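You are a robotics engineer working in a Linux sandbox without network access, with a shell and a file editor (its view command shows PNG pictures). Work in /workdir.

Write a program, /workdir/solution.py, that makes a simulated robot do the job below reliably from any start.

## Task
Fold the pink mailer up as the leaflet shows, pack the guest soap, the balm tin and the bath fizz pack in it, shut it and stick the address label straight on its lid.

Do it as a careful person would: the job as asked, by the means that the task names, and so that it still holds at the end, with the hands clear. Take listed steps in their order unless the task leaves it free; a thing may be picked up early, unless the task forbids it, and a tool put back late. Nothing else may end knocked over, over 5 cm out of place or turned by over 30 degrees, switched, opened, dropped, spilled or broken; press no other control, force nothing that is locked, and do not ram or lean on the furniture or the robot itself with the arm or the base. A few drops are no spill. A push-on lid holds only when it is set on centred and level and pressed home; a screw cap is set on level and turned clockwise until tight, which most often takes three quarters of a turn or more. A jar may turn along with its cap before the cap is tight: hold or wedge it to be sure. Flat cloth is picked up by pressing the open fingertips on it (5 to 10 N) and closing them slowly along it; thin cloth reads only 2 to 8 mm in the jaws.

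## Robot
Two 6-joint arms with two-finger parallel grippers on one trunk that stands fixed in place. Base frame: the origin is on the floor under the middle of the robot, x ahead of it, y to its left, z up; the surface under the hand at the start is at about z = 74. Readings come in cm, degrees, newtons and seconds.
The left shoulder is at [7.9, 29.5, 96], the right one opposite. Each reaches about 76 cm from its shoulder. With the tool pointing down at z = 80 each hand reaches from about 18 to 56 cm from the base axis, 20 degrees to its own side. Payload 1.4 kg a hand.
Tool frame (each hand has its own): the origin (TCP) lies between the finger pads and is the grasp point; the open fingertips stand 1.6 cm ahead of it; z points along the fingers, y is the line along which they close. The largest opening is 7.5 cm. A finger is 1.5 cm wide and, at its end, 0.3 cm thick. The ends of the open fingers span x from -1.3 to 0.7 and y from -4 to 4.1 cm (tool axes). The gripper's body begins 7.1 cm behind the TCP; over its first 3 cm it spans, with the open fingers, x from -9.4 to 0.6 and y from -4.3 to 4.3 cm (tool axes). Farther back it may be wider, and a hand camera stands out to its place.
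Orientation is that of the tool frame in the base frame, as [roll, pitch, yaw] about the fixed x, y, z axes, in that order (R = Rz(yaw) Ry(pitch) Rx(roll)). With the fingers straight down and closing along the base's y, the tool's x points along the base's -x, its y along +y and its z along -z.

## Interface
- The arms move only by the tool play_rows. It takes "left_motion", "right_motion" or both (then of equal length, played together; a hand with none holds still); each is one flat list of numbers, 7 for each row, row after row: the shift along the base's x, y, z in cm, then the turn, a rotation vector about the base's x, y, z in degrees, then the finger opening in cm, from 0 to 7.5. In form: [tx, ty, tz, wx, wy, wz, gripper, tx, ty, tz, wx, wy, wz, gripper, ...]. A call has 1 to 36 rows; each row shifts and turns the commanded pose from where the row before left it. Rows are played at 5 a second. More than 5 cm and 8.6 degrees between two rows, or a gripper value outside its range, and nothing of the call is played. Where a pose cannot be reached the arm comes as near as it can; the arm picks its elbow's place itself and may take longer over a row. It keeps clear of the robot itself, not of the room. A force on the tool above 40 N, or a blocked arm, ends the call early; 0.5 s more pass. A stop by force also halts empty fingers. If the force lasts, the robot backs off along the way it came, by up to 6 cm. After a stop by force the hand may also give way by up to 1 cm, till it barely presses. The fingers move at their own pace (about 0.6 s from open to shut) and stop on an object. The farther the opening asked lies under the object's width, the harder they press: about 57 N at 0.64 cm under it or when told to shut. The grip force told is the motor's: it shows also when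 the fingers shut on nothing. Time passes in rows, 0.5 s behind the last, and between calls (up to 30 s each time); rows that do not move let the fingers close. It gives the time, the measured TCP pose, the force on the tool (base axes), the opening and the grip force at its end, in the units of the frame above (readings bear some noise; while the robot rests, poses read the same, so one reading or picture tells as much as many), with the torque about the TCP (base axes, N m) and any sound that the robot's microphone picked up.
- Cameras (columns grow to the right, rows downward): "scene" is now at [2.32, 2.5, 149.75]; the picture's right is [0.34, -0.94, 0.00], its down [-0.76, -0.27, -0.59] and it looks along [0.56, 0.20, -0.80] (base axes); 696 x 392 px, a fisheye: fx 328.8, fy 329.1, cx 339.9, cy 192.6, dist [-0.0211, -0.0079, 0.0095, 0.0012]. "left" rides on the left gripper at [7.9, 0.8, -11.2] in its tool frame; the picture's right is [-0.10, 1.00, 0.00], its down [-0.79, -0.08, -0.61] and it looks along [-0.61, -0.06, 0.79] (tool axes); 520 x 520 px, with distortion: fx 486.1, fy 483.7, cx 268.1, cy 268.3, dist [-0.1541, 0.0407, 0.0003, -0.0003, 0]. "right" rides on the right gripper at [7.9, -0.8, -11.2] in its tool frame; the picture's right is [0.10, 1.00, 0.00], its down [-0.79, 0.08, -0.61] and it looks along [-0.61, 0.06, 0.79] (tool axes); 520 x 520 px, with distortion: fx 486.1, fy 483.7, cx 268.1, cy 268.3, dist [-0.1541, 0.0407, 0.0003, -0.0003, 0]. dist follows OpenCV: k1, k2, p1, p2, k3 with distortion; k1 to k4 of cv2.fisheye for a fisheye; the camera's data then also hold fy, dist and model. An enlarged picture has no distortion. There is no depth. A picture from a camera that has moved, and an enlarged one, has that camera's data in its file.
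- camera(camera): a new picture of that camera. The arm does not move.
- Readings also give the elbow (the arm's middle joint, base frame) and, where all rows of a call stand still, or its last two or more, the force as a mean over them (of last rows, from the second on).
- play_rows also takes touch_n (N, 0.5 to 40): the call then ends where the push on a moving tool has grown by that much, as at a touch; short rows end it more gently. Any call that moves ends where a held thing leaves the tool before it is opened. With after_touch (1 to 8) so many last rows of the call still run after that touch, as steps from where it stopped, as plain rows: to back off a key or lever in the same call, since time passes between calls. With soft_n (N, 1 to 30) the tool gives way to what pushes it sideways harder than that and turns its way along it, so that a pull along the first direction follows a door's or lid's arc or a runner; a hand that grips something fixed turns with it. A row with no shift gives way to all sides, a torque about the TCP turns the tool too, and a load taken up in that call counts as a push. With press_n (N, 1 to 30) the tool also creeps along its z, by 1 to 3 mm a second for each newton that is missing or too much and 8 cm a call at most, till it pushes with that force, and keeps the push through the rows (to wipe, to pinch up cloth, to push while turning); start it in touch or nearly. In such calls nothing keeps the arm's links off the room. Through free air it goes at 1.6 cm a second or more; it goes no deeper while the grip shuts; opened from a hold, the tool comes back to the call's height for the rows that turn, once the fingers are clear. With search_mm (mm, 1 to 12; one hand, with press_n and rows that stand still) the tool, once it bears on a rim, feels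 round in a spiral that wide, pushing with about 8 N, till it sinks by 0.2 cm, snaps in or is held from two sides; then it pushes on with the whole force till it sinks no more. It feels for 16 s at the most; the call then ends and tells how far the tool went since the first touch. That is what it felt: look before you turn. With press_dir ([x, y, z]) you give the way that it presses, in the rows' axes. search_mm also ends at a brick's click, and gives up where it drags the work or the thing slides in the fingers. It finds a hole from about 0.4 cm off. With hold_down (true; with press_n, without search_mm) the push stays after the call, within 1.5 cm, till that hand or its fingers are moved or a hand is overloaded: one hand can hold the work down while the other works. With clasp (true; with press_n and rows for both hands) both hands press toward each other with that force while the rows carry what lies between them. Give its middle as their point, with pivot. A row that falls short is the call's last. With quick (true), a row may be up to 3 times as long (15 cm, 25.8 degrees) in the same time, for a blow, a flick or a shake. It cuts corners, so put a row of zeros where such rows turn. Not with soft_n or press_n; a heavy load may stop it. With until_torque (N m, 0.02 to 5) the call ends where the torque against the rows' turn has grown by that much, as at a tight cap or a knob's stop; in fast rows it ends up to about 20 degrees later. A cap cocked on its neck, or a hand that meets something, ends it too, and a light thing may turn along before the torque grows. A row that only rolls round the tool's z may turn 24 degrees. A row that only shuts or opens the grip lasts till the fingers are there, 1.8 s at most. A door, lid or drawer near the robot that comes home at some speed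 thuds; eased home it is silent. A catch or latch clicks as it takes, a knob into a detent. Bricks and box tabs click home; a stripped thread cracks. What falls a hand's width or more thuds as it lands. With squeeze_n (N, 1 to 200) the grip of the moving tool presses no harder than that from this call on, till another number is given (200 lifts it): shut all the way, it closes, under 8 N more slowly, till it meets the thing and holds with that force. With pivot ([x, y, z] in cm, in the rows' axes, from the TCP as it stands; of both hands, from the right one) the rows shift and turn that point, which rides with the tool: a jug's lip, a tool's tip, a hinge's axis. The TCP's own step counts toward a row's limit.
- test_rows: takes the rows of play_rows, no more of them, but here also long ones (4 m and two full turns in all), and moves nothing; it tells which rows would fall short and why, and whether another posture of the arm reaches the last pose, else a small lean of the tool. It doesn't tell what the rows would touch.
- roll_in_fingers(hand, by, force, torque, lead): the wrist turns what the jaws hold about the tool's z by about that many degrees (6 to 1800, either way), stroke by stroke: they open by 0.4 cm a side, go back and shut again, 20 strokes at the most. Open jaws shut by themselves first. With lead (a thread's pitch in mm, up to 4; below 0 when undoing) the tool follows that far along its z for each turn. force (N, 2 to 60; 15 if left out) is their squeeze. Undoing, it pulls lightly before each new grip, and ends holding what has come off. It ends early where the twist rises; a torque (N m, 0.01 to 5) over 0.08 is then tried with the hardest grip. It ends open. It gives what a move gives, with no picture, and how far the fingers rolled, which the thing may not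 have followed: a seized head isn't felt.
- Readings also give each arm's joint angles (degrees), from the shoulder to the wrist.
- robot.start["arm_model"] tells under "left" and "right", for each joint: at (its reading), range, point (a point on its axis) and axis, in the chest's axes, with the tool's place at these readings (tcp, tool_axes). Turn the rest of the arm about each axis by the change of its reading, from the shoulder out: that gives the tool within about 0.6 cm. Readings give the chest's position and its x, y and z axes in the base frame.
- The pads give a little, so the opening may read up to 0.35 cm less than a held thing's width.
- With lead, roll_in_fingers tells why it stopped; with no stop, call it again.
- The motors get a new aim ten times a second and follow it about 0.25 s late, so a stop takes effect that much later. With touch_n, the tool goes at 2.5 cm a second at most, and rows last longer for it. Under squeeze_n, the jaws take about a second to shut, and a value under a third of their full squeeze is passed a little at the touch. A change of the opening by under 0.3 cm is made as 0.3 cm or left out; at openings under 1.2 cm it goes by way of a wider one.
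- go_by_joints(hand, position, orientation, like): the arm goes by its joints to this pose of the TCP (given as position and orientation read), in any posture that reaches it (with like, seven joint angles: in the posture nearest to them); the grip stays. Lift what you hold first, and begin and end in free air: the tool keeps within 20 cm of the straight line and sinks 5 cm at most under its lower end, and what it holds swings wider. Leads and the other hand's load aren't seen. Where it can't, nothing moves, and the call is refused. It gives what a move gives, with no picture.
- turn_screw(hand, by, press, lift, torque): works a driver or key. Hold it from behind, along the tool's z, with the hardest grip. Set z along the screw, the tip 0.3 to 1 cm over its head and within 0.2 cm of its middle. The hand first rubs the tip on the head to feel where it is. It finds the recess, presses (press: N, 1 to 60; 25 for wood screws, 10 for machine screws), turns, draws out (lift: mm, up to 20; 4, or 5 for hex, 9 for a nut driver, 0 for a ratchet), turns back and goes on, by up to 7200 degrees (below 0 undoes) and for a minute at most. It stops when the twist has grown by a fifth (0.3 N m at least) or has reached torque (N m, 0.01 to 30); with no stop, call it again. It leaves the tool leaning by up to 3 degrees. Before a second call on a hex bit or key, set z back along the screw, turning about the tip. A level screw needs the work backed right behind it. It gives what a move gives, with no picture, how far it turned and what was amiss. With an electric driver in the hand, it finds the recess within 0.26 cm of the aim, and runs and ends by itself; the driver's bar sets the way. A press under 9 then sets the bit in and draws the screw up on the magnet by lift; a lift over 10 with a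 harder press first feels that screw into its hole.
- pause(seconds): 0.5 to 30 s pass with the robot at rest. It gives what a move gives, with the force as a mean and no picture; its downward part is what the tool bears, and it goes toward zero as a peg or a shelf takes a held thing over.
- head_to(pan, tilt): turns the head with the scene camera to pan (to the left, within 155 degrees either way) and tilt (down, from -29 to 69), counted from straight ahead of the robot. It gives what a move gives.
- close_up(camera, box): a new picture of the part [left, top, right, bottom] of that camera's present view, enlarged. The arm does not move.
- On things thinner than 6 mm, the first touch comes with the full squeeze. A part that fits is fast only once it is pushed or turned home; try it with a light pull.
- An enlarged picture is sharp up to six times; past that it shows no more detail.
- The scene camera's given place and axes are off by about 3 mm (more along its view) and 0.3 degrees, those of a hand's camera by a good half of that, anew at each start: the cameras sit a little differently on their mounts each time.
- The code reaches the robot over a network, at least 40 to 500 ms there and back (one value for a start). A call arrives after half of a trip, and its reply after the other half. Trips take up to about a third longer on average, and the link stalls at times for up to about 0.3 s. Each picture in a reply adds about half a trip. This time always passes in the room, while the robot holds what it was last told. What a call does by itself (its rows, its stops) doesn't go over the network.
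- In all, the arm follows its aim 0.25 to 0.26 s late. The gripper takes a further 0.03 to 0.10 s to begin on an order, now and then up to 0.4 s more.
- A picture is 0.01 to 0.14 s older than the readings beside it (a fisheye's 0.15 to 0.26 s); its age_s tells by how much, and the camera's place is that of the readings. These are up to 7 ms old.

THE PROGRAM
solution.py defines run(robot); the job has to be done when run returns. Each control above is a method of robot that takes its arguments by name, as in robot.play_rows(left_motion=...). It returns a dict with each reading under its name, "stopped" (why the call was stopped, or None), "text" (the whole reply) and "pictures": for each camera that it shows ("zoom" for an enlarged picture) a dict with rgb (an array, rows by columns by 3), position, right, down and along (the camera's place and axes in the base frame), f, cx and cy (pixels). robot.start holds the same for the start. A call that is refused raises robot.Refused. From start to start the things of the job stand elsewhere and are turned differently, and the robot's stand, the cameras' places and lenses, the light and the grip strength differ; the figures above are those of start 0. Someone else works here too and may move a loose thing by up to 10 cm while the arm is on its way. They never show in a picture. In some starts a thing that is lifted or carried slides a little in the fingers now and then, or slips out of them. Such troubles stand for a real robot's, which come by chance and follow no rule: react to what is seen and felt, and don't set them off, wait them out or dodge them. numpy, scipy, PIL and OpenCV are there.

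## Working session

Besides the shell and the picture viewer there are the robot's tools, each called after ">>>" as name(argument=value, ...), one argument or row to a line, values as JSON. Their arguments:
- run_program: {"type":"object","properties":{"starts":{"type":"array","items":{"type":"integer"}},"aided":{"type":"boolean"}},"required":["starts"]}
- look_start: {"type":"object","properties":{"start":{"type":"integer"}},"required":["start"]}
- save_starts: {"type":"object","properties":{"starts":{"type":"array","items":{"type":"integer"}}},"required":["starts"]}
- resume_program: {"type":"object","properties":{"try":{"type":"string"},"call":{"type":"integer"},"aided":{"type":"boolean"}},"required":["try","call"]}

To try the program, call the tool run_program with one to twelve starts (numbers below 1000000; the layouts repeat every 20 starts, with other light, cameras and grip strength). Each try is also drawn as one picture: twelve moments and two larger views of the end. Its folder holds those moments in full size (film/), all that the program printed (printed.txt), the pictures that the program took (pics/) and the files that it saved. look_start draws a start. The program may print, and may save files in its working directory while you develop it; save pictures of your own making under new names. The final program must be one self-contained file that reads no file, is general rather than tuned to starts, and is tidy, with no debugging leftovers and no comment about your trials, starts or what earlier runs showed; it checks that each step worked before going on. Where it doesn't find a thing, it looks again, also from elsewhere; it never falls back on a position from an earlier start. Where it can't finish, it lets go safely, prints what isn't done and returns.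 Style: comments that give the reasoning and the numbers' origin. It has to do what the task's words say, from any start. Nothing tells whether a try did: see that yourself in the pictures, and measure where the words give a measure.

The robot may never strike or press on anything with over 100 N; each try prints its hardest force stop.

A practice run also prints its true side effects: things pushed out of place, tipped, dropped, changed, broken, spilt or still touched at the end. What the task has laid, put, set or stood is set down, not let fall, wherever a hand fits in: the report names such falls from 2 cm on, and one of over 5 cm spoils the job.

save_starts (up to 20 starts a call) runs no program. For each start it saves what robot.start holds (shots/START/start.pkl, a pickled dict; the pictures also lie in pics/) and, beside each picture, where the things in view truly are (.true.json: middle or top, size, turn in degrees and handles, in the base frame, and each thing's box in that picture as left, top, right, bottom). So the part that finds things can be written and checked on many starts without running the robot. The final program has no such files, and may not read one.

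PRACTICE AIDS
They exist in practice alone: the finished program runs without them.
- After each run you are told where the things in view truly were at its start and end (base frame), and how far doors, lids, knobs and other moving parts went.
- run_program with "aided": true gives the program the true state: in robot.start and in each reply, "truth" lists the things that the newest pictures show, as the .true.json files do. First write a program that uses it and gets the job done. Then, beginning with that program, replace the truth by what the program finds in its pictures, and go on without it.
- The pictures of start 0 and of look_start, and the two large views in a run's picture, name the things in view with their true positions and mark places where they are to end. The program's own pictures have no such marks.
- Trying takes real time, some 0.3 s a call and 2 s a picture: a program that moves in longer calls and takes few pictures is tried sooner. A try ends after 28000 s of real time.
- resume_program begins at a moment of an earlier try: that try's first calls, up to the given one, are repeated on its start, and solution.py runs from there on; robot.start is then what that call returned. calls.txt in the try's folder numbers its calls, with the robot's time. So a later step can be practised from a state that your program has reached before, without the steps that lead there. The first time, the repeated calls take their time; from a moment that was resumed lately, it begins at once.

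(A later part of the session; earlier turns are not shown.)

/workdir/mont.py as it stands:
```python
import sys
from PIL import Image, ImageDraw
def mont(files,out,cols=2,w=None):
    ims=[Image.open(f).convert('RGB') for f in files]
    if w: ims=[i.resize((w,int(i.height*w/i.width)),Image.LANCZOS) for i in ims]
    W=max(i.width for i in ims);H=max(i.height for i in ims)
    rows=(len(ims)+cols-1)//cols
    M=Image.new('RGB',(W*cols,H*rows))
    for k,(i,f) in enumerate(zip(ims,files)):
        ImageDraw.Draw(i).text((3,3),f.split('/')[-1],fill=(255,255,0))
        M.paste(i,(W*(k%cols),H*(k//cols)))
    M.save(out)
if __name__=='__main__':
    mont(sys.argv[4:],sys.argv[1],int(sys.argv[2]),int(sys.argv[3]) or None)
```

>>> run_program(
  starts=[100,101,102,103,104,105,106,107,108,109],
)

```text
start 100: the program ran to its end; ended at 809 s after 394 calls; force stops 0; side effects: none; picture: runs/152_start100/film.png
truly, at the start (base frame, cm): pink mailer middle [34.4, -7.5, 74.1], turned -92.0 degrees; guest soap middle [44.9, 43.3, 75.9], turned -178.0 degrees; pink mailer inside top [34.8, -7.5, 74.3], turned -92.0 degrees; balm tin middle [45.1, 35.5, 75.8], turned -178.0 degrees; bath fizz pack middle [45.4, 27.7, 76.0], turned -178.0 degrees; address label middle [45.2, -35.6, 81.5], turned -78.0 degrees; pink mailer front wall middle [26.2, -7.2, 74.1], turned to 0.0 degrees (shut 90.0, open 0.0); pink mailer back wall middle [42.8, -7.8, 74.1], turned to -0.0 degrees (shut 90.0, open 0.0); pink mailer right outer wall middle [34.0, -19.0, 74.1], turned to -0.0 degrees (shut 90.0, open 0.0); pink mailer left outer wall middle [34.9, 4.0, 74.1], turned to -0.0 degrees (shut 90.0, open 0.0); pink mailer right front ear middle [25.9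, -18.1, 74.1], turned to -0.0 degrees (shut 90.0, open 0.0); pink mailer left front ear middle [26.7, 3.8, 74.1], turned to -0.0 degrees (shut 90.0, open 0.0); pink mailer right wall top middle [33.9, -21.9, 74.1], turned to 0.0 degrees (shut 90.0, open 0.0); pink mailer right back ear middle [42.2, -18.7, 74.1], turned to 0.0 degrees (shut 90.0, open 0.0); pink mailer left wall top middle [35.0, 7.0, 74.1], turned to 0.0 degrees (shut 90.0, open 0.0); pink mailer left back ear middle [43.0, 3.2, 74.1], turned to 0.0 degrees (shut 90.0, open 0.0)
truly, at the end (base frame, cm): pink mailer middle [47.7, 3.0, 74.1], turned -88.0 degrees; address label middle [47.6, 1.2, 79.4], turned -90.0 degrees; gift board middle [45.1, 35.5, 74.4], turned -178.0 degrees; label feeder middle [48.9, -34.8, 77.7], turned -78.0 degrees; pink mailer left front ear middle [44.3, 11.4, 76.7], turned to 89.5 degrees (shut 90.0, open 0.0); pink mailer left wall top middle [47.5, 11.5, 79.5], turned to 83.8 degrees (shut 90.0, open 0.0)
truly, parts that move: pink mailer front wall turns from 90 (shut) to 0 (open) degrees: 0 at the start, 0 to 145.2 on the way, 89.3 at the end; pink mailer back wall turns from 90 (shut) to 0 (open) degrees: -0 at the start, -0 to 91.3 on the way, 91.1 at the end; pink mailer right outer wall turns from 90 (shut) to 0 (open) degrees: -0 at the start, -1 to 90.5 on the way, 89.5 at the end; pink mailer left outer wall turns from 90 (shut) to 0 (open) degrees: -0 at the start, -0.9 to 90.5 on the way, 89.5 at the end; pink mailer right front ear turns from 90 (shut) to 0 (open) degrees: -0 at the start, -24.8 to 170.4 on the way, 89.5 at the end; pink mailer left front ear turns from 90 (shut) to 0 (open) degrees: -0 at the start, -21.4 to 171.6 on the way,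 89.5 at the end; pink mailer right wall top turns from 90 (shut) to 0 (open) degrees: 0 at the start, -0.4 to 98.9 on the way, 81.5 at the end; pink mailer right back ear turns from 90 (shut) to 0 (open) degrees: 0 at the start, 0 to 168.2 on the way, 89.5 at the end
The mailer is folded, packed, shut and labelled.

start 101: the program ran to its end; ended at 972 s after 451 calls; force stops 0; side effects: none; picture: runs/152_start101/film.png
truly, at the start (base frame, cm): pink mailer middle [42.6, -5.9, 74.1], turned -102.0 degrees; guest soap middle [55.0, 27.6, 75.9], turned -25.0 degrees; pink mailer inside top [43.0, -5.9, 74.3], turned -102.0 degrees; balm tin middle [58.3, 34.6, 75.8], turned -25.0 degrees; bath fizz pack middle [61.6, 41.7, 76.0], turned -25.0 degrees; address label middle [46.0, -42.4, 81.5], turned -53.0 degrees; label feeder middle [49.1, -40.1, 77.7], turned -53.0 degrees; pink mailer right inner wall middle [39.1, -22.9, 74.1], turned to 0.0 degrees (shut 90.0, open 0.0); pink mailer right wall top middle [39.7, -20.1, 74.1], turned to 0.0 degrees (shut 90.0, open 0.0); pink mailer right outer wall middle [40.3, -17.1, 74.1], turned to -0.0 degrees (shut 90.0, open 0.0); pink mailer right back ear middle [48.4, -18.3, 74.1], turned to 0.0 degrees (shut 90.0, open 0.0); pink mailer right front ear middle [32.4, -14.9, 74.1], turned to -0.0 degrees (shut 90.0, open 0.0); gift board middle [58.3, 34.6, 74.4], turned -25.0 degrees; pink mailer right lid wing middle [56.9, -18.7, 74.1], turned to 0.0 degrees (shut 90.0, open 0.0)
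truly, at the end (base frame, cm): pink mailer middle [47.7, 5.6, 74.1], turned -86.0 degrees; address label middle [47.8, 3.5, 79.4], turned -87.0 degrees; label feeder middle [49.1, -40.1, 77.7], turned -53.0 degrees; gift board middle [58.3, 34.6, 74.4], turned -25.0 degrees; pink mailer left front ear middle [43.9, 13.8, 76.7], turned to 89.5 degrees (shut 90.0, open 0.0); pink mailer left wall top middle [47.1, 14.1, 79.5], turned to 82.9 degrees (shut 90.0, open 0.0); pink mailer left outer wall middle [47.1, 14.4, 76.8], turned to 89.5 degrees (shut 90.0, open 0.0); pink mailer left inner wall middle [47.1, 13.7, 76.9], turned to 96.3 degrees (shut 90.0, open 0.0); pink mailer left lid wing middle [47.1, 13.3, 77.3], turned to 88.8 degrees (shut 90.0, open 0.0)
truly, parts that move: pink mailer right inner wall turns from 90 (shut) to 0 (open) degrees: 0 at the start, 0 to 104.7 on the way, 98.3 at the end; pink mailer right wall top turns from 90 (shut) to 0 (open) degrees: 0 at the start, 0 to 99.5 on the way, 80.8 at the end; pink mailer right outer wall turns from 90 (shut) to 0 (open) degrees: -0 at the start, -0 to 90.5 on the way, 89.5 at the end; pink mailer right back ear turns from 90 (shut) to 0 (open) degrees: 0 at the start, 0 to 171.7 on the way, 89.5 at the end; pink mailer right front ear turns from 90 (shut) to 0 (open) degrees: -0 at the start, -27.9 to 170.6 on the way, 89.5 at the end; pink mailer right lid wing turns from 90 (shut) to 0 (open) degrees: 0 at the start, 0 to 144.8 on the way, 88.8 at the end; pink mailer front wall turns from 90 (shut) to 0 (open) degrees: 0 at the start, 0 to 146.7 on the way, 89.2 at the end; pink mailer left front ear turns from 90 (shut) to 0 (open) degrees: -0 at the start, -25.2 to 170.6 on the way, 89.5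 at the end
Mishap while trying to roll the left wall: the tabs did not click.
The mailer is folded, packed, shut and labelled.

start 102: the program ran to its end; ended at 1004 s after 452 calls; force stops 0; side effects: none; picture: runs/152_start102/film.png
truly, at the start (base frame, cm): pink mailer middle [45.6, -5.5, 74.2], turned -87.0 degrees; guest soap middle [43.8, 33.9, 75.9], turned -94.0 degrees; pink mailer inside top [46.0, -5.5, 74.3], turned -87.0 degrees; balm tin middle [51.6, 33.3, 75.8], turned -94.0 degrees; bath fizz pack middle [59.4, 32.7, 76.0], turned -94.0 degrees; address label middle [48.0, -34.4, 81.5], turned -65.0 degrees; label feeder middle [51.4, -32.7, 77.7], turned -65.0 degrees; pink mailer right inner wall middle [46.6, -22.9, 74.2], turned to -0.0 degrees (shut 90.0, open 0.0); pink mailer right front ear middle [38.1, -16.9, 74.2], turned to 0.0 degrees (shut 90.0, open 0.0); pink mailer right wall top middle [46.4, -20.0, 74.2], turned to -0.0 degrees (shut 90.0, open 0.0); gift board middle [51.6, 33.3, 74.4], turned -94.0 degrees; pink mailer right outer wall middle [46.3, -17.0, 74.2], turned to 0.0 degrees (shut 90.0, open 0.0); pink mailer right back ear middle [54.4, -16.0, 74.2], turned to -0.0 degrees (shut 90.0, open 0.0); pink mailer front wall middle [37.3, -6.0, 74.2], turned to 0.1 degrees (shut 90.0, open 0.0)
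truly, at the end (base frame, cm): pink mailer middle [48.2, 3.0, 74.1], turned -89.0 degrees; address label middle [47.7, 0.7, 79.4], turned -90.0 degrees; label feeder middle [51.4, -32.7, 77.7], turned -65.0 degrees; gift board middle [51.7, 33.3, 74.4], turned -94.0 degrees; pink mailer left front ear middle [44.8, 11.5, 76.7], turned to 89.5 degrees (shut 90.0, open 0.0); pink mailer left wall top middle [48.0, 11.6, 79.5], turned to 81.2 degrees (shut 90.0, open 0.0)
truly, parts that move: pink mailer right inner wall turns from 90 (shut) to 0 (open) degrees: -0 at the start, -0.2 to 98.5 on the way, 96.1 at the end; pink mailer right front ear turns from 90 (shut) to 0 (open) degrees: 0 at the start, -25.8 to 168.6 on the way, 89.5 at the end; pink mailer right wall top turns from 90 (shut) to 0 (open) degrees: -0 at the start, -0.3 to 98.8 on the way, 83 at the end; pink mailer right outer wall turns from 90 (shut) to 0 (open) degrees: 0 at the start, -1.2 to 90.5 on the way, 89.5 at the end; pink mailer right back ear turns from 90 (shut) to 0 (open) degrees: -0 at the start, -0 to 165.2 on the way, 89.5 at the end; pink mailer front wall turns from 90 (shut) to 0 (open) degrees: 0.1 at the start, 0.1 to 145.5 on the way, 89.2 at the end; pink mailer left front ear turns from 90 (shut) to 0 (open) degrees: 0.3 at the start, -23 to 170.3 on the way, 89.5 at the end; pink mailer left outer wall turns from 90 (shut) to 0 (open) degrees: -0 at the start, -0.4 to 90.5 on the way, 89.5 at the end
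The mailer is folded, packed, shut and labelled.

start 103: the program ran to its end; ended at 877 s after 415 calls; force stops 0; side effects: none; picture: runs/152_start103/film.png
truly, at the start (base frame, cm): pink mailer middle [40.4, 3.2, 74.1], turned -57.0 degrees; guest soap middle [41.5, 27.7, 75.9], turned -25.0 degrees; pink mailer inside top [40.7, 3.4, 74.3], turned -57.0 degrees; balm tin middle [44.8, 34.8, 75.8], turned -25.0 degrees; bath fizz pack middle [48.1, 41.9, 76.0], turned -25.0 degrees; pink mailer right front ear middle [39.5, -10.5, 74.1], turned to -0.0 degrees (shut 90.0, open 0.0); pink mailer front wall middle [33.4, -1.4, 74.1], turned to 0.0 degrees (shut 90.0, open 0.0); pink mailer right outer wall middle [46.7, -6.4, 74.1], turned to -0.0 degrees (shut 90.0, open 0.0); pink mailer right wall top middle [48.3, -8.9, 74.1], turned to 0.0 degrees (shut 90.0, open 0.0); pink mailer left front ear middle [27.5, 7.9, 74.1], turned to -0.0 degrees (shut 90.0, open 0.0); pink mailer right inner wall middle [49.9, -11.4, 74.1], turned to 0.0 degrees (shut 90.0, open 0.0); pink mailer left outer wall middle [34.0, 12.8, 74.1], turned to -0.0 degrees (shut 90.0, open 0.0); pink mailer right back ear middle [53.2, -1.5, 74.1], turned to 0.0 degrees (shut 90.0, open 0.0); pink mailer back wall middle [47.3, 7.7, 74.1], turned to -0.0 degrees (shut 90.0, open 0.0); pink mailer left wall top middle [32.4, 15.3, 74.1], turned to 0.0 degrees (shut 90.0, open 0.0); pink mailer left inner wall middle [30.8, 17.7, 74.1], turned to 0.0 degrees (shut 90.0, open 0.0)
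truly, at the end (base frame, cm): pink mailer middle [47.8, 3.2, 74.1], turned -88.0 degrees; address label middle [47.8, 1.2, 79.4], turned -88.0 degrees; label feeder middle [43.7, -41.1, 77.7], turned -69.0 degrees; gift board middle [44.8, 34.8, 74.4], turned -25.0 degrees; pink mailer left front ear middle [44.3, 11.6, 76.7], turned to 89.5 degrees (shut 90.0, open 0.0); pink mailer left wall top middle [47.5, 11.7, 79.5], turned to 81.1 degrees (shut 90.0, open 0.0)
truly, parts that move: pink mailer right front ear turns from 90 (shut) to 0 (open) degrees: -0 at the start, -27.7 to 169.2 on the way, 89.5 at the end; pink mailer front wall turns from 90 (shut) to 0 (open) degrees: 0 at the start, 0 to 146.2 on the way, 89.3 at the end; pink mailer right outer wall turns from 90 (shut) to 0 (open) degrees: -0 at the start, -1.1 to 90.5 on the way, 89.5 at the end; pink mailer right wall top turns from 90 (shut) to 0 (open) degrees: 0 at the start, -0.4 to 99.3 on the way, 85.5 at the end; pink mailer left front ear turns from 90 (shut) to 0 (open) degrees: -0 at the start, -27.7 to 167.8 on the way, 89.5 at the end; pink mailer right inner wall turns from 90 (shut) to 0 (open) degrees: 0 at the start, -0.3 to 96.1 on the way, 93.7 at the end; pink mailer left outer wall turns from 90 (shut) to 0 (open) degrees: -0 at the start, -0.9 to 90.5 on the way, 89.5 at the end; pink mailer right back ear turns from 90 (shut) to 0 (open) degrees: 0 at the start, 0 to 171.8 on the way, 89.5 at the end
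The mailer is folded, packed, shut and labelled.

start 104: the program ran to its end; ended at 852 s after 409 calls; force stops 0; side effects: none; picture: runs/152_start104/film.png
truly, at the start (base frame, cm): pink mailer middle [32.5, -13.1, 74.1], turned -60.0 degrees; guest soap middle [52.5, 33.3, 75.9], turned 112.0 degrees; pink mailer inside top [32.8, -12.9, 74.3], turned -60.0 degrees; balm tin middle [45.3, 30.4, 75.8], turned 112.0 degrees; bath fizz pack middle [38.0, 27.5, 76.0], turned 112.0 degrees; address label middle [42.0, -45.1, 81.5], turned -84.0 degrees; pink mailer front wall middle [25.3, -17.2, 74.1], turned to 0.0 degrees (shut 90.0, open 0.0); pink mailer back wall middle [39.7, -9.0, 74.1], turned to -0.0 degrees (shut 90.0, open 0.0); pink mailer right outer wall middle [38.2, -23.1, 74.1], turned to -0.0 degrees (shut 90.0, open 0.0); pink mailer right front ear middle [30.9, -26.7, 74.1], turned to -0.0 degrees (shut 90.0, open 0.0); pink mailer left outer wall middle [26.7, -3.1, 74.1], turned to -0.0 degrees (shut 90.0, open 0.0); pink mailer left front ear middle [19.9, -7.7, 74.1], turned to -0.0 degrees (shut 90.0, open 0.0); pink mailer right wall top middle [39.7, -25.7, 74.1], turned to 0.0 degrees (shut 90.0, open 0.0); pink mailer right back ear middle [45.0, -18.5, 74.1], turned to 0.0 degrees (shut 90.0, open 0.0); pink mailer left wall top middle [25.2, -0.6, 74.1], turned to 0.0 degrees (shut 90.0, open 0.0); pink mailer left back ear middle [34.1, 0.5, 74.1], turned to 0.0 degrees (shut 90.0, open 0.0)
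truly, at the end (base frame, cm): pink mailer middle [47.5, 3.3, 74.1], turned -87.0 degrees; address label middle [47.3, 1.1, 79.4], turned -88.0 degrees; label feeder middle [45.8, -44.6, 77.7], turned -84.0 degrees; gift board middle [45.5, 30.9, 74.4], turned 111.0 degrees; pink mailer left front ear middle [43.8, 11.6, 76.7], turned to 89.5 degrees (shut 90.0, open 0.0); pink mailer left wall top middle [47.0, 11.8, 79.5], turned to 83.6 degrees (shut 90.0, open 0.0)
truly, parts that move: pink mailer front wall turns from 90 (shut) to 0 (open) degrees: 0 at the start, 0 to 148.2 on the way, 89.2 at the end; pink mailer back wall turns from 90 (shut) to 0 (open) degrees: -0 at the start, -0 to 91.4 on the way, 91.3 at the end; pink mailer right outer wall turns from 90 (shut) to 0 (open) degrees: -0 at the start, -0.6 to 90.5 on the way, 89.5 at the end; pink mailer right front ear turns from 90 (shut) to 0 (open) degrees: -0 at the start, -33.8 to 171.5 on the way, 89.5 at the end; pink mailer left outer wall turns from 90 (shut) to 0 (open) degrees: -0 at the start, -1.2 to 90.5 on the way, 89.5 at the end; pink mailer left front ear turns from 90 (shut) to 0 (open) degrees: -0 at the start, -33.8 to 170.4 on the way, 89.5 at the end; pink mailer right wall top turns from 90 (shut) to 0 (open) degrees: 0 at the start, -0.1 to 99.4 on the way, 81.8 at the end; pink mailer right back ear turns from 90 (shut) to 0 (open) degrees: 0 at the start, 0 to 168.8 on the way, 89.5 at the end
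The mailer is folded, packed, shut and labelled.

start 105: the program ran to its end; ended at 1019 s after 396 calls; force stops 0; side effects: none; picture: runs/152_start105/film.png
truly, at the start (base frame, cm): pink mailer middle [40.2, -1.0, 74.1], turned -87.0 degrees; guest soap middle [48.1, 23.7, 75.9], turned -64.0 degrees; pink mailer inside top [40.6, -1.0, 74.3], turned -87.0 degrees; balm tin middle [55.1, 27.2, 75.8], turned -64.0 degrees; bath fizz pack middle [62.1, 30.6, 76.0], turned -64.0 degrees; address label middle [48.3, -43.4, 81.5], turned -80.0 degrees; pink mailer right front ear middle [32.6, -12.3, 74.1], turned to -0.0 degrees (shut 90.0, open 0.0); pink mailer front wall middle [32.0, -1.4, 74.1], turned to 0.0 degrees (shut 90.0, open 0.0); pink mailer right outer wall middle [40.7, -12.5, 74.1], turned to -0.0 degrees (shut 90.0, open 0.0); pink mailer right wall top middle [40.9, -15.5, 74.1], turned to 0.0 degrees (shut 90.0, open 0.0); pink mailer right inner wall middle [41.0, -18.4, 74.1], turned to 0.0 degrees (shut 90.0, open 0.0); pink mailer right back ear middle [48.9, -11.6, 74.1], turned to 0.0 degrees (shut 90.0, open 0.0); pink mailer back wall middle [48.5, -0.7, 74.1], turned to -0.0 degrees (shut 90.0, open 0.0); pink mailer left front ear middle [31.6, 9.6, 74.1], turned to -0.0 degrees (shut 90.0, open 0.0); pink mailer left outer wall middle [39.7, 10.5, 74.1], turned to -0.0 degrees (shut 90.0, open 0.0); pink mailer left wall top middle [39.6, 13.5, 74.1], turned to 0.0 degrees (shut 90.0, open 0.0)
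truly, at the end (base frame, cm): pink mailer middle [47.1, 3.3, 74.1], turned -89.0 degrees; address label middle [46.7, 1.0, 79.4], turned -88.0 degrees; label feeder middle [52.1, -42.7, 77.7], turned -80.0 degrees; gift board middle [55.1, 27.2, 74.4], turned -64.0 degrees; pink mailer left front ear middle [43.7, 11.8, 76.7], turned to 89.5 degrees (shut 90.0, open 0.0); pink mailer left wall top middle [46.9, 11.8, 79.5], turned to 82.9 degrees (shut 90.0, open 0.0)
truly, parts that move: pink mailer right front ear turns from 90 (shut) to 0 (open) degrees: -0 at the start, -33.2 to 166.4 on the way, 89.5 at the end; pink mailer front wall turns from 90 (shut) to 0 (open) degrees: 0 at the start, 0 to 148 on the way, 89.2 at the end; pink mailer right outer wall turns from 90 (shut) to 0 (open) degrees: -0 at the start, -0.9 to 90.5 on the way, 89.5 at the end; pink mailer right wall top turns from 90 (shut) to 0 (open) degrees: 0 at the start, -0.1 to 99.4 on the way, 81.6 at the end; pink mailer right inner wall turns from 90 (shut) to 0 (open) degrees: 0 at the start, 0 to 101.7 on the way, 97.5 at the end; pink mailer right back ear turns from 90 (shut) to 0 (open) degrees: 0 at the start, 0 to 171.9 on the way, 89.5 at the end; pink mailer back wall turns from 90 (shut) to 0 (open) degrees: -0 at the start, -0 to 91.4 on the way, 91.3 at the end; pink mailer left front ear turns from 90 (shut) to 0 (open) degrees: -0 at the start, -33.2 to 166.4 on the way, 89.5 at the end
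The mailer is folded, packed, shut and labelled.

start 106: the program ran to its end; ended at 1068 s after 447 calls; force stops 0; side effects: none; picture: runs/152_start106/film.png
truly, at the start (base frame, cm): pink mailer middle [23.5, 8.1, 74.1], turned -57.0 degrees; guest soap middle [22.4, 47.4, 75.9], turned -150.0 degrees; pink mailer inside top [23.8, 8.3, 74.3], turned -57.0 degrees; balm tin middle [26.3, 40.7, 75.8], turned -150.0 degrees; bath fizz pack middle [30.3, 34.0, 76.0], turned -150.0 degrees; address label middle [23.6, -27.4, 81.5], turned -115.0 degrees; pink mailer right outer wall middle [29.8, -1.6, 74.1], turned to -0.0 degrees (shut 90.0, open 0.0); pink mailer right wall top middle [31.4, -4.1, 74.1], turned to 0.0 degrees (shut 90.0, open 0.0); pink mailer back wall middle [30.5, 12.6, 74.1], turned to -0.0 degrees (shut 90.0, open 0.0); pink mailer right back ear middle [36.3, 3.3, 74.1], turned to 0.0 degrees (shut 90.0, open 0.0); pink mailer front wall middle [16.6, 3.5, 74.1], turned to 0.0 degrees (shut 90.0, open 0.0); pink mailer right front ear middle [22.6, -5.6, 74.1], turned to -0.0 degrees (shut 90.0, open 0.0); pink mailer right inner wall middle [33.0, -6.6, 74.1], turned to 0.0 degrees (shut 90.0, open 0.0); gift board middle [26.3, 40.7, 74.4], turned -150.0 degrees; pink mailer right lid wing middle [42.6, 9.0, 74.1], turned to 0.0 degrees (shut 90.0, open 0.0); pink mailer lid middle [37.3, 17.0, 74.1], turned to -0.0 degrees (shut 90.0, open 0.0)
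truly, at the end (base frame, cm): pink mailer middle [42.3, 1.2, 74.1], turned -61.0 degrees; address label middle [42.9, -0.5, 79.4], turned -62.0 degrees; gift board middle [26.3, 40.7, 74.4], turned -150.0 degrees; label feeder middle [27.0, -29.0, 77.7], turned -115.0 degrees; mailer leaflet middle [59.9, 34.4, 87.3], turned -75.0 degrees; folded blue t-shirt middle [61.7, -37.5, 77.1], turned -89.0 degrees; pink mailer left wall top middle [38.2, 8.7, 79.5], turned to 83.2 degrees (shut 90.0, open 0.0); pink mailer left outer wall middle [38.1, 9.0, 76.8], turned to 89.5 degrees (shut 90.0, open 0.0)
truly, parts that move: pink mailer right outer wall turns from 90 (shut) to 0 (open) degrees: -0 at the start, -1.4 to 90.5 on the way, 89.5 at the end; pink mailer right wall top turns from 90 (shut) to 0 (open) degrees: 0 at the start, -0.7 to 99.5 on the way, 80.8 at the end; pink mailer back wall turns from 90 (shut) to 0 (open) degrees: -0 at the start, -0 to 91.3 on the way, 91.2 at the end; pink mailer right back ear turns from 90 (shut) to 0 (open) degrees: 0 at the start, 0 to 172 on the way, 89.5 at the end; pink mailer front wall turns from 90 (shut) to 0 (open) degrees: 0 at the start, 0 to 147.4 on the way, 89.2 at the end; pink mailer right front ear turns from 90 (shut) to 0 (open) degrees: -0 at the start, -30.5 to 168.6 on the way, 89.5 at the end; pink mailer right inner wall turns from 90 (shut) to 0 (open) degrees: 0 at the start, -0.5 to 104.3 on the way, 98.3 at the end; pink mailer right lid wing turns from 90 (shut) to 0 (open) degrees: 0 at the start, 0 to 144.8 on the way, 88.8 at the end
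The mailer is folded, packed, shut and labelled.

start 107: the program ran to its end; ended at 1000 s after 418 calls; force stops 0; side effects: none; picture: runs/152_start107/film.png
truly, at the start (base frame, cm): pink mailer middle [26.9, -9.9, 74.1], turned -97.0 degrees; guest soap middle [41.9, 34.3, 75.9], turned 140.0 degrees; pink mailer inside top [27.3, -10.0, 74.3], turned -97.0 degrees; balm tin middle [36.9, 28.3, 75.8], turned 140.0 degrees; bath fizz pack middle [31.9, 22.3, 76.0], turned 140.0 degrees; address label middle [35.5, -37.8, 81.5], turned -72.0 degrees; pink mailer back wall middle [35.1, -10.9, 74.1], turned to -0.0 degrees (shut 90.0, open 0.0); pink mailer left inner wall middle [29.0, 7.4, 74.1], turned to 0.0 degrees (shut 90.0, open 0.0); pink mailer right back ear middle [33.7, -21.8, 74.1], turned to 0.0 degrees (shut 90.0, open 0.0); pink mailer right outer wall middle [25.5, -21.3, 74.1], turned to -0.0 degrees (shut 90.0, open 0.0); pink mailer left wall top middle [28.6, 4.5, 74.1], turned to 0.0 degrees (shut 90.0, open 0.0); pink mailer lid middle [43.2, -11.9, 74.1], turned to -0.0 degrees (shut 90.0, open 0.0); pink mailer front wall middle [18.7, -8.9, 74.1], turned to 0.0 degrees (shut 90.0, open 0.0); pink mailer right wall top middle [25.1, -24.3, 74.1], turned to 0.0 degrees (shut 90.0, open 0.0); pink mailer left back ear middle [36.3, 0.0, 74.1], turned to 0.0 degrees (shut 90.0, open 0.0); pink mailer right lid wing middle [42.2, -21.5, 74.1], turned to 0.0 degrees (shut 90.0, open 0.0)
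truly, at the end (base frame, cm): pink mailer middle [47.6, 3.1, 74.1], turned -87.0 degrees; address label middle [47.9, 0.8, 79.4], turned -88.0 degrees; label feeder middle [39.1, -36.6, 77.7], turned -72.0 degrees; gift board middle [36.9, 28.3, 74.4], turned 140.0 degrees; pink mailer left front ear middle [43.9, 11.5, 76.7], turned to 89.5 degrees (shut 90.0, open 0.0); pink mailer left wall top middle [47.2, 11.6, 79.5], turned to 83.5 degrees (shut 90.0, open 0.0)
truly, parts that move: pink mailer back wall turns from 90 (shut) to 0 (open) degrees: -0 at the start, -0 to 91.3 on the way, 91.2 at the end; pink mailer left inner wall turns from 90 (shut) to 0 (open) degrees: 0 at the start, 0 to 100.5 on the way, 95.7 at the end; pink mailer right back ear turns from 90 (shut) to 0 (open) degrees: 0 at the start, 0 to 172 on the way, 89.5 at the end; pink mailer right outer wall turns from 90 (shut) to 0 (open) degrees: -0 at the start, -0.5 to 90.5 on the way, 89.5 at the end; pink mailer left wall top turns from 90 (shut) to 0 (open) degrees: 0 at the start, -0.1 to 98.5 on the way, 83.5 at the end; pink mailer lid turns from 90 (shut) to 0 (open) degrees: -0 at the start, -5.4 to 91.2 on the way, 91.2 at the end; pink mailer front wall turns from 90 (shut) to 0 (open) degrees: 0 at the start, 0 to 146 on the way, 89.3 at the end; pink mailer right wall top turns from 90 (shut) to 0 (open) degrees: 0 at the start, -0.1 to 98.7 on the way, 81.8 at the end
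The mailer is folded, packed, shut and labelled.

start 108: the program ran to its end; ended at 922 s after 416 calls; force stops 0; side effects: none; picture: runs/152_start108/film.png
truly, at the start (base frame, cm): pink mailer middle [39.9, 10.6, 74.1], turned -79.0 degrees; guest soap middle [46.0, 48.1, 75.9], turned 107.0 degrees; pink mailer inside top [40.3, 10.7, 74.3], turned -79.0 degrees; balm tin middle [38.5, 45.9, 75.8], turned 106.0 degrees; bath fizz pack middle [31.0, 43.7, 76.0], turned 107.0 degrees; address label middle [37.1, -31.7, 81.5], turned -55.0 degrees; label feeder middle [40.2, -29.5, 77.7], turned -55.0 degrees; gift board middle [38.5, 45.9, 74.4], turned 107.0 degrees; pink mailer right inner wall middle [43.2, -6.5, 74.1], turned to 0.0 degrees (shut 90.0, open 0.0); pink mailer right wall top middle [42.6, -3.6, 74.1], turned to 0.0 degrees (shut 90.0, open 0.0); pink mailer right front ear middle [33.9, -1.7, 74.1], turned to -0.0 degrees (shut 90.0, open 0.0); pink mailer right outer wall middle [42.1, -0.7, 74.1], turned to -0.0 degrees (shut 90.0, open 0.0); pink mailer left inner wall middle [36.7, 27.7, 74.1], turned to 0.0 degrees (shut 90.0, open 0.0); pink mailer left wall top middle [37.3, 24.9, 74.1], turned to 0.0 degrees (shut 90.0, open 0.0); folded blue t-shirt middle [71.7, -37.5, 77.1], turned -89.0 degrees; pink mailer left front ear middle [29.9, 19.9, 74.1], turned to -0.0 degrees (shut 90.0, open 0.0)
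truly, at the end (base frame, cm): pink mailer middle [46.8, 2.7, 74.1], turned -87.0 degrees; address label middle [46.4, 0.4, 79.4], turned -89.0 degrees; gift board middle [38.5, 45.9, 74.4], turned 106.0 degrees; label feeder middle [40.2, -29.5, 77.7], turned -55.0 degrees; pink mailer left front ear middle [43.2, 11.1, 76.7], turned to 89.5 degrees (shut 90.0, open 0.0); pink mailer left wall top middle [46.4, 11.2, 79.5], turned to 81.3 degrees (shut 90.0, open 0.0)
truly, parts that move: pink mailer right inner wall turns from 90 (shut) to 0 (open) degrees: 0 at the start, 0 to 106.3 on the way, 98 at the end; pink mailer right wall top turns from 90 (shut) to 0 (open) degrees: 0 at the start, -0.1 to 99.5 on the way, 81.2 at the end; pink mailer right front ear turns from 90 (shut) to 0 (open) degrees: -0 at the start, -27.8 to 171.5 on the way, 89.5 at the end; pink mailer right outer wall turns from 90 (shut) to 0 (open) degrees: -0 at the start, -0.8 to 90.5 on the way, 89.5 at the end; pink mailer left inner wall turns from 90 (shut) to 0 (open) degrees: 0 at the start, -0.3 to 106.1 on the way, 97.8 at the end; pink mailer left wall top turns from 90 (shut) to 0 (open) degrees: 0 at the start, -0.4 to 99.3 on the way, 81.3 at the end; pink mailer left front ear turns from 90 (shut) to 0 (open) degrees: -0 at the start, -23.5 to 167.2 on the way, 89.5 at the end; pink mailer left outer wall turns from 90 (shut) to 0 (open) degrees: -0 at the start, -1.3 to 90.5 on the way, 89.5 at the end
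The mailer is folded, packed, shut and labelled.

start 109: the program ran to its end; ended at 933 s after 404 calls; force stops 0; side effects: none; picture: runs/152_start109/film.png
truly, at the start (base frame, cm): pink mailer middle [37.9, -1.9, 74.1], turned -98.0 degrees; guest soap middle [55.3, 22.2, 75.9], turned 57.0 degrees; pink mailer inside top [38.3, -2.0, 74.3], turned -98.0 degrees; balm tin middle [48.8, 26.4, 75.8], turned 57.0 degrees; bath fizz pack middle [42.2, 30.6, 76.0], turned 57.0 degrees; pink mailer right front ear middle [28.3, -11.7, 74.1], turned to -0.0 degrees (shut 90.0, open 0.0); pink mailer right outer wall middle [36.3, -13.3, 74.1], turned to -0.0 degrees (shut 90.0, open 0.0); pink mailer right wall top middle [35.9, -16.3, 74.1], turned to 0.0 degrees (shut 90.0, open 0.0); pink mailer right inner wall middle [35.5, -19.2, 74.1], turned to 0.0 degrees (shut 90.0, open 0.0); pink mailer front wall middle [29.7, -0.8, 74.1], turned to 0.0 degrees (shut 90.0, open 0.0); pink mailer right back ear middle [44.5, -13.9, 74.1], turned to 0.0 degrees (shut 90.0, open 0.0); pink mailer back wall middle [46.1, -3.1, 74.1], turned to -0.0 degrees (shut 90.0, open 0.0); pink mailer left front ear middle [31.3, 10.1, 74.1], turned to -0.0 degrees (shut 90.0, open 0.0); pink mailer left outer wall middle [39.5, 9.5, 74.1], turned to -0.0 degrees (shut 90.0, open 0.0); pink mailer right lid wing middle [53.0, -13.7, 74.1], turned to 0.0 degrees (shut 90.0, open 0.0); pink mailer lid middle [54.2, -4.2, 74.1], turned to -0.0 degrees (shut 90.0, open 0.0)
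truly, at the end (base frame, cm): pink mailer middle [47.0, 3.4, 74.1], turned -88.0 degrees; address label middle [46.9, 1.3, 79.4], turned -88.0 degrees; label feeder middle [38.7, -45.7, 77.7], turned -62.0 degrees; gift board middle [48.8, 26.4, 74.4], turned 57.0 degrees; pink mailer left front ear middle [43.5, 11.8, 76.7], turned to 89.5 degrees (shut 90.0, open 0.0); pink mailer left wall top middle [46.7, 11.9, 79.5], turned to 82.4 degrees (shut 90.0, open 0.0)
truly, parts that move: pink mailer right front ear turns from 90 (shut) to 0 (open) degrees: -0 at the start, -27.9 to 171.3 on the way, 89.5 at the end; pink mailer right outer wall turns from 90 (shut) to 0 (open) degrees: -0 at the start, -1.3 to 90.5 on the way, 89.6 at the end; pink mailer right wall top turns from 90 (shut) to 0 (open) degrees: 0 at the start, -0.8 to 99.5 on the way, 80.5 at the end; pink mailer right inner wall turns from 90 (shut) to 0 (open) degrees: 0 at the start, -0.7 to 106.3 on the way, 98.6 at the end; pink mailer front wall turns from 90 (shut) to 0 (open) degrees: 0 at the start, 0 to 146.4 on the way, 89.2 at the end; pink mailer right back ear turns from 90 (shut) to 0 (open) degrees: 0 at the start, 0 to 172 on the way, 89.5 at the end; pink mailer back wall turns from 90 (shut) to 0 (open) degrees: -0 at the start, -0 to 91.3 on the way, 91.2 at the end; pink mailer left front ear turns from 90 (shut) to 0 (open) degrees: -0 at the start, -24.9 to 171.8 on the way, 89.5 at the end
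The mailer is folded, packed, shut and labelled.
```

```bash
cd /workdir; cp solution.py solution_152.py; cp -r dev dev_bak_152; ls runs/152_start100 runs/152_start100/film; ls runs/152_start100/pics | tail -30
```

```text
runs/152_start100:
calls.txt
film
film.png
pics
printed.txt
solution.py

runs/152_start100/film:
00_0s.png
01_34s.png
02_63s.png
03_83s.png
04_124s.png
05_177s.png
06_285s.png
07_399s.png
08_521s.png
09_614s.png
10_720s.png
11_809s.png
395_zoom.json
395_zoom.png
402_zoom.json
402_zoom.png
406_zoom.json
406_zoom.png
413_zoom.json
413_zoom.png
415_left.json
415_left.png
417_zoom.json
417_zoom.png
418_zoom.json
418_zoom.png
423_zoom.json
423_zoom.png
426_zoom.json
426_zoom.png
427_zoom.json
427_zoom.png
436_zoom.json
436_zoom.png
437_zoom.json
437_zoom.png
439_zoom.json
439_zoom.png
444_zoom.json
444_zoom.png
445_zoom.json
445_zoom.png
```

View /workdir/runs/152_start100/film.png

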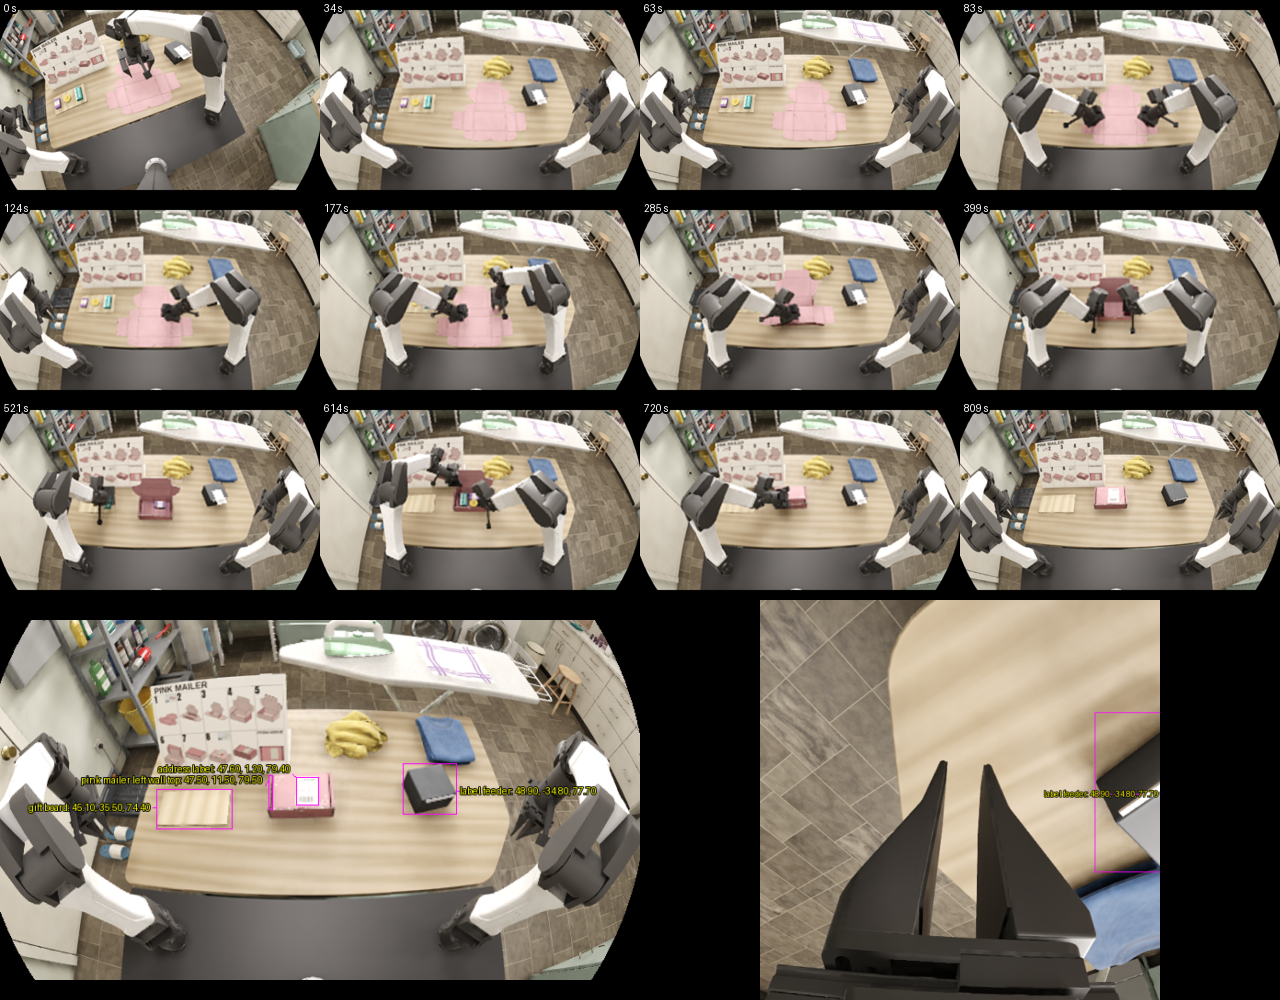

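```bash
cd /workdir; cat > endcheck.py <<'EOF'
import sys,glob,os,subprocess
run=sys.argv[1]
A,B,C=[],[],[]
for d in sorted(glob.glob(f'runs/{run}_start*')):
    z=sorted(glob.glob(d+'/pics/*_zoom.png')); l=sorted(glob.glob(d+'/pics/*_left.png'))
    n=lambda f:int(os.path.basename(f)[:3])
    A.append(z[-2]); B.append(l[-1])
    # the last gift picture of the left camera, then the next wide zoom
    gaps=[(n(b)-n(a),a) for a,b in zip(l,l[1:]) if n(a)>150]
    g=max(gaps)[1]
    C.append([f for f in z if n(f)>n(g)][0])
for name,fs in (('a',A),('b',B),('c',C)):
    subprocess.run(['python3','mont.py',f'/workdir/pics/end_{name}.png','5','330',*fs])
EOF
python3 endcheck.py 152; ls pics/end_*
```

```text
pics/end_a.png
pics/end_b.png
pics/end_c.png
```

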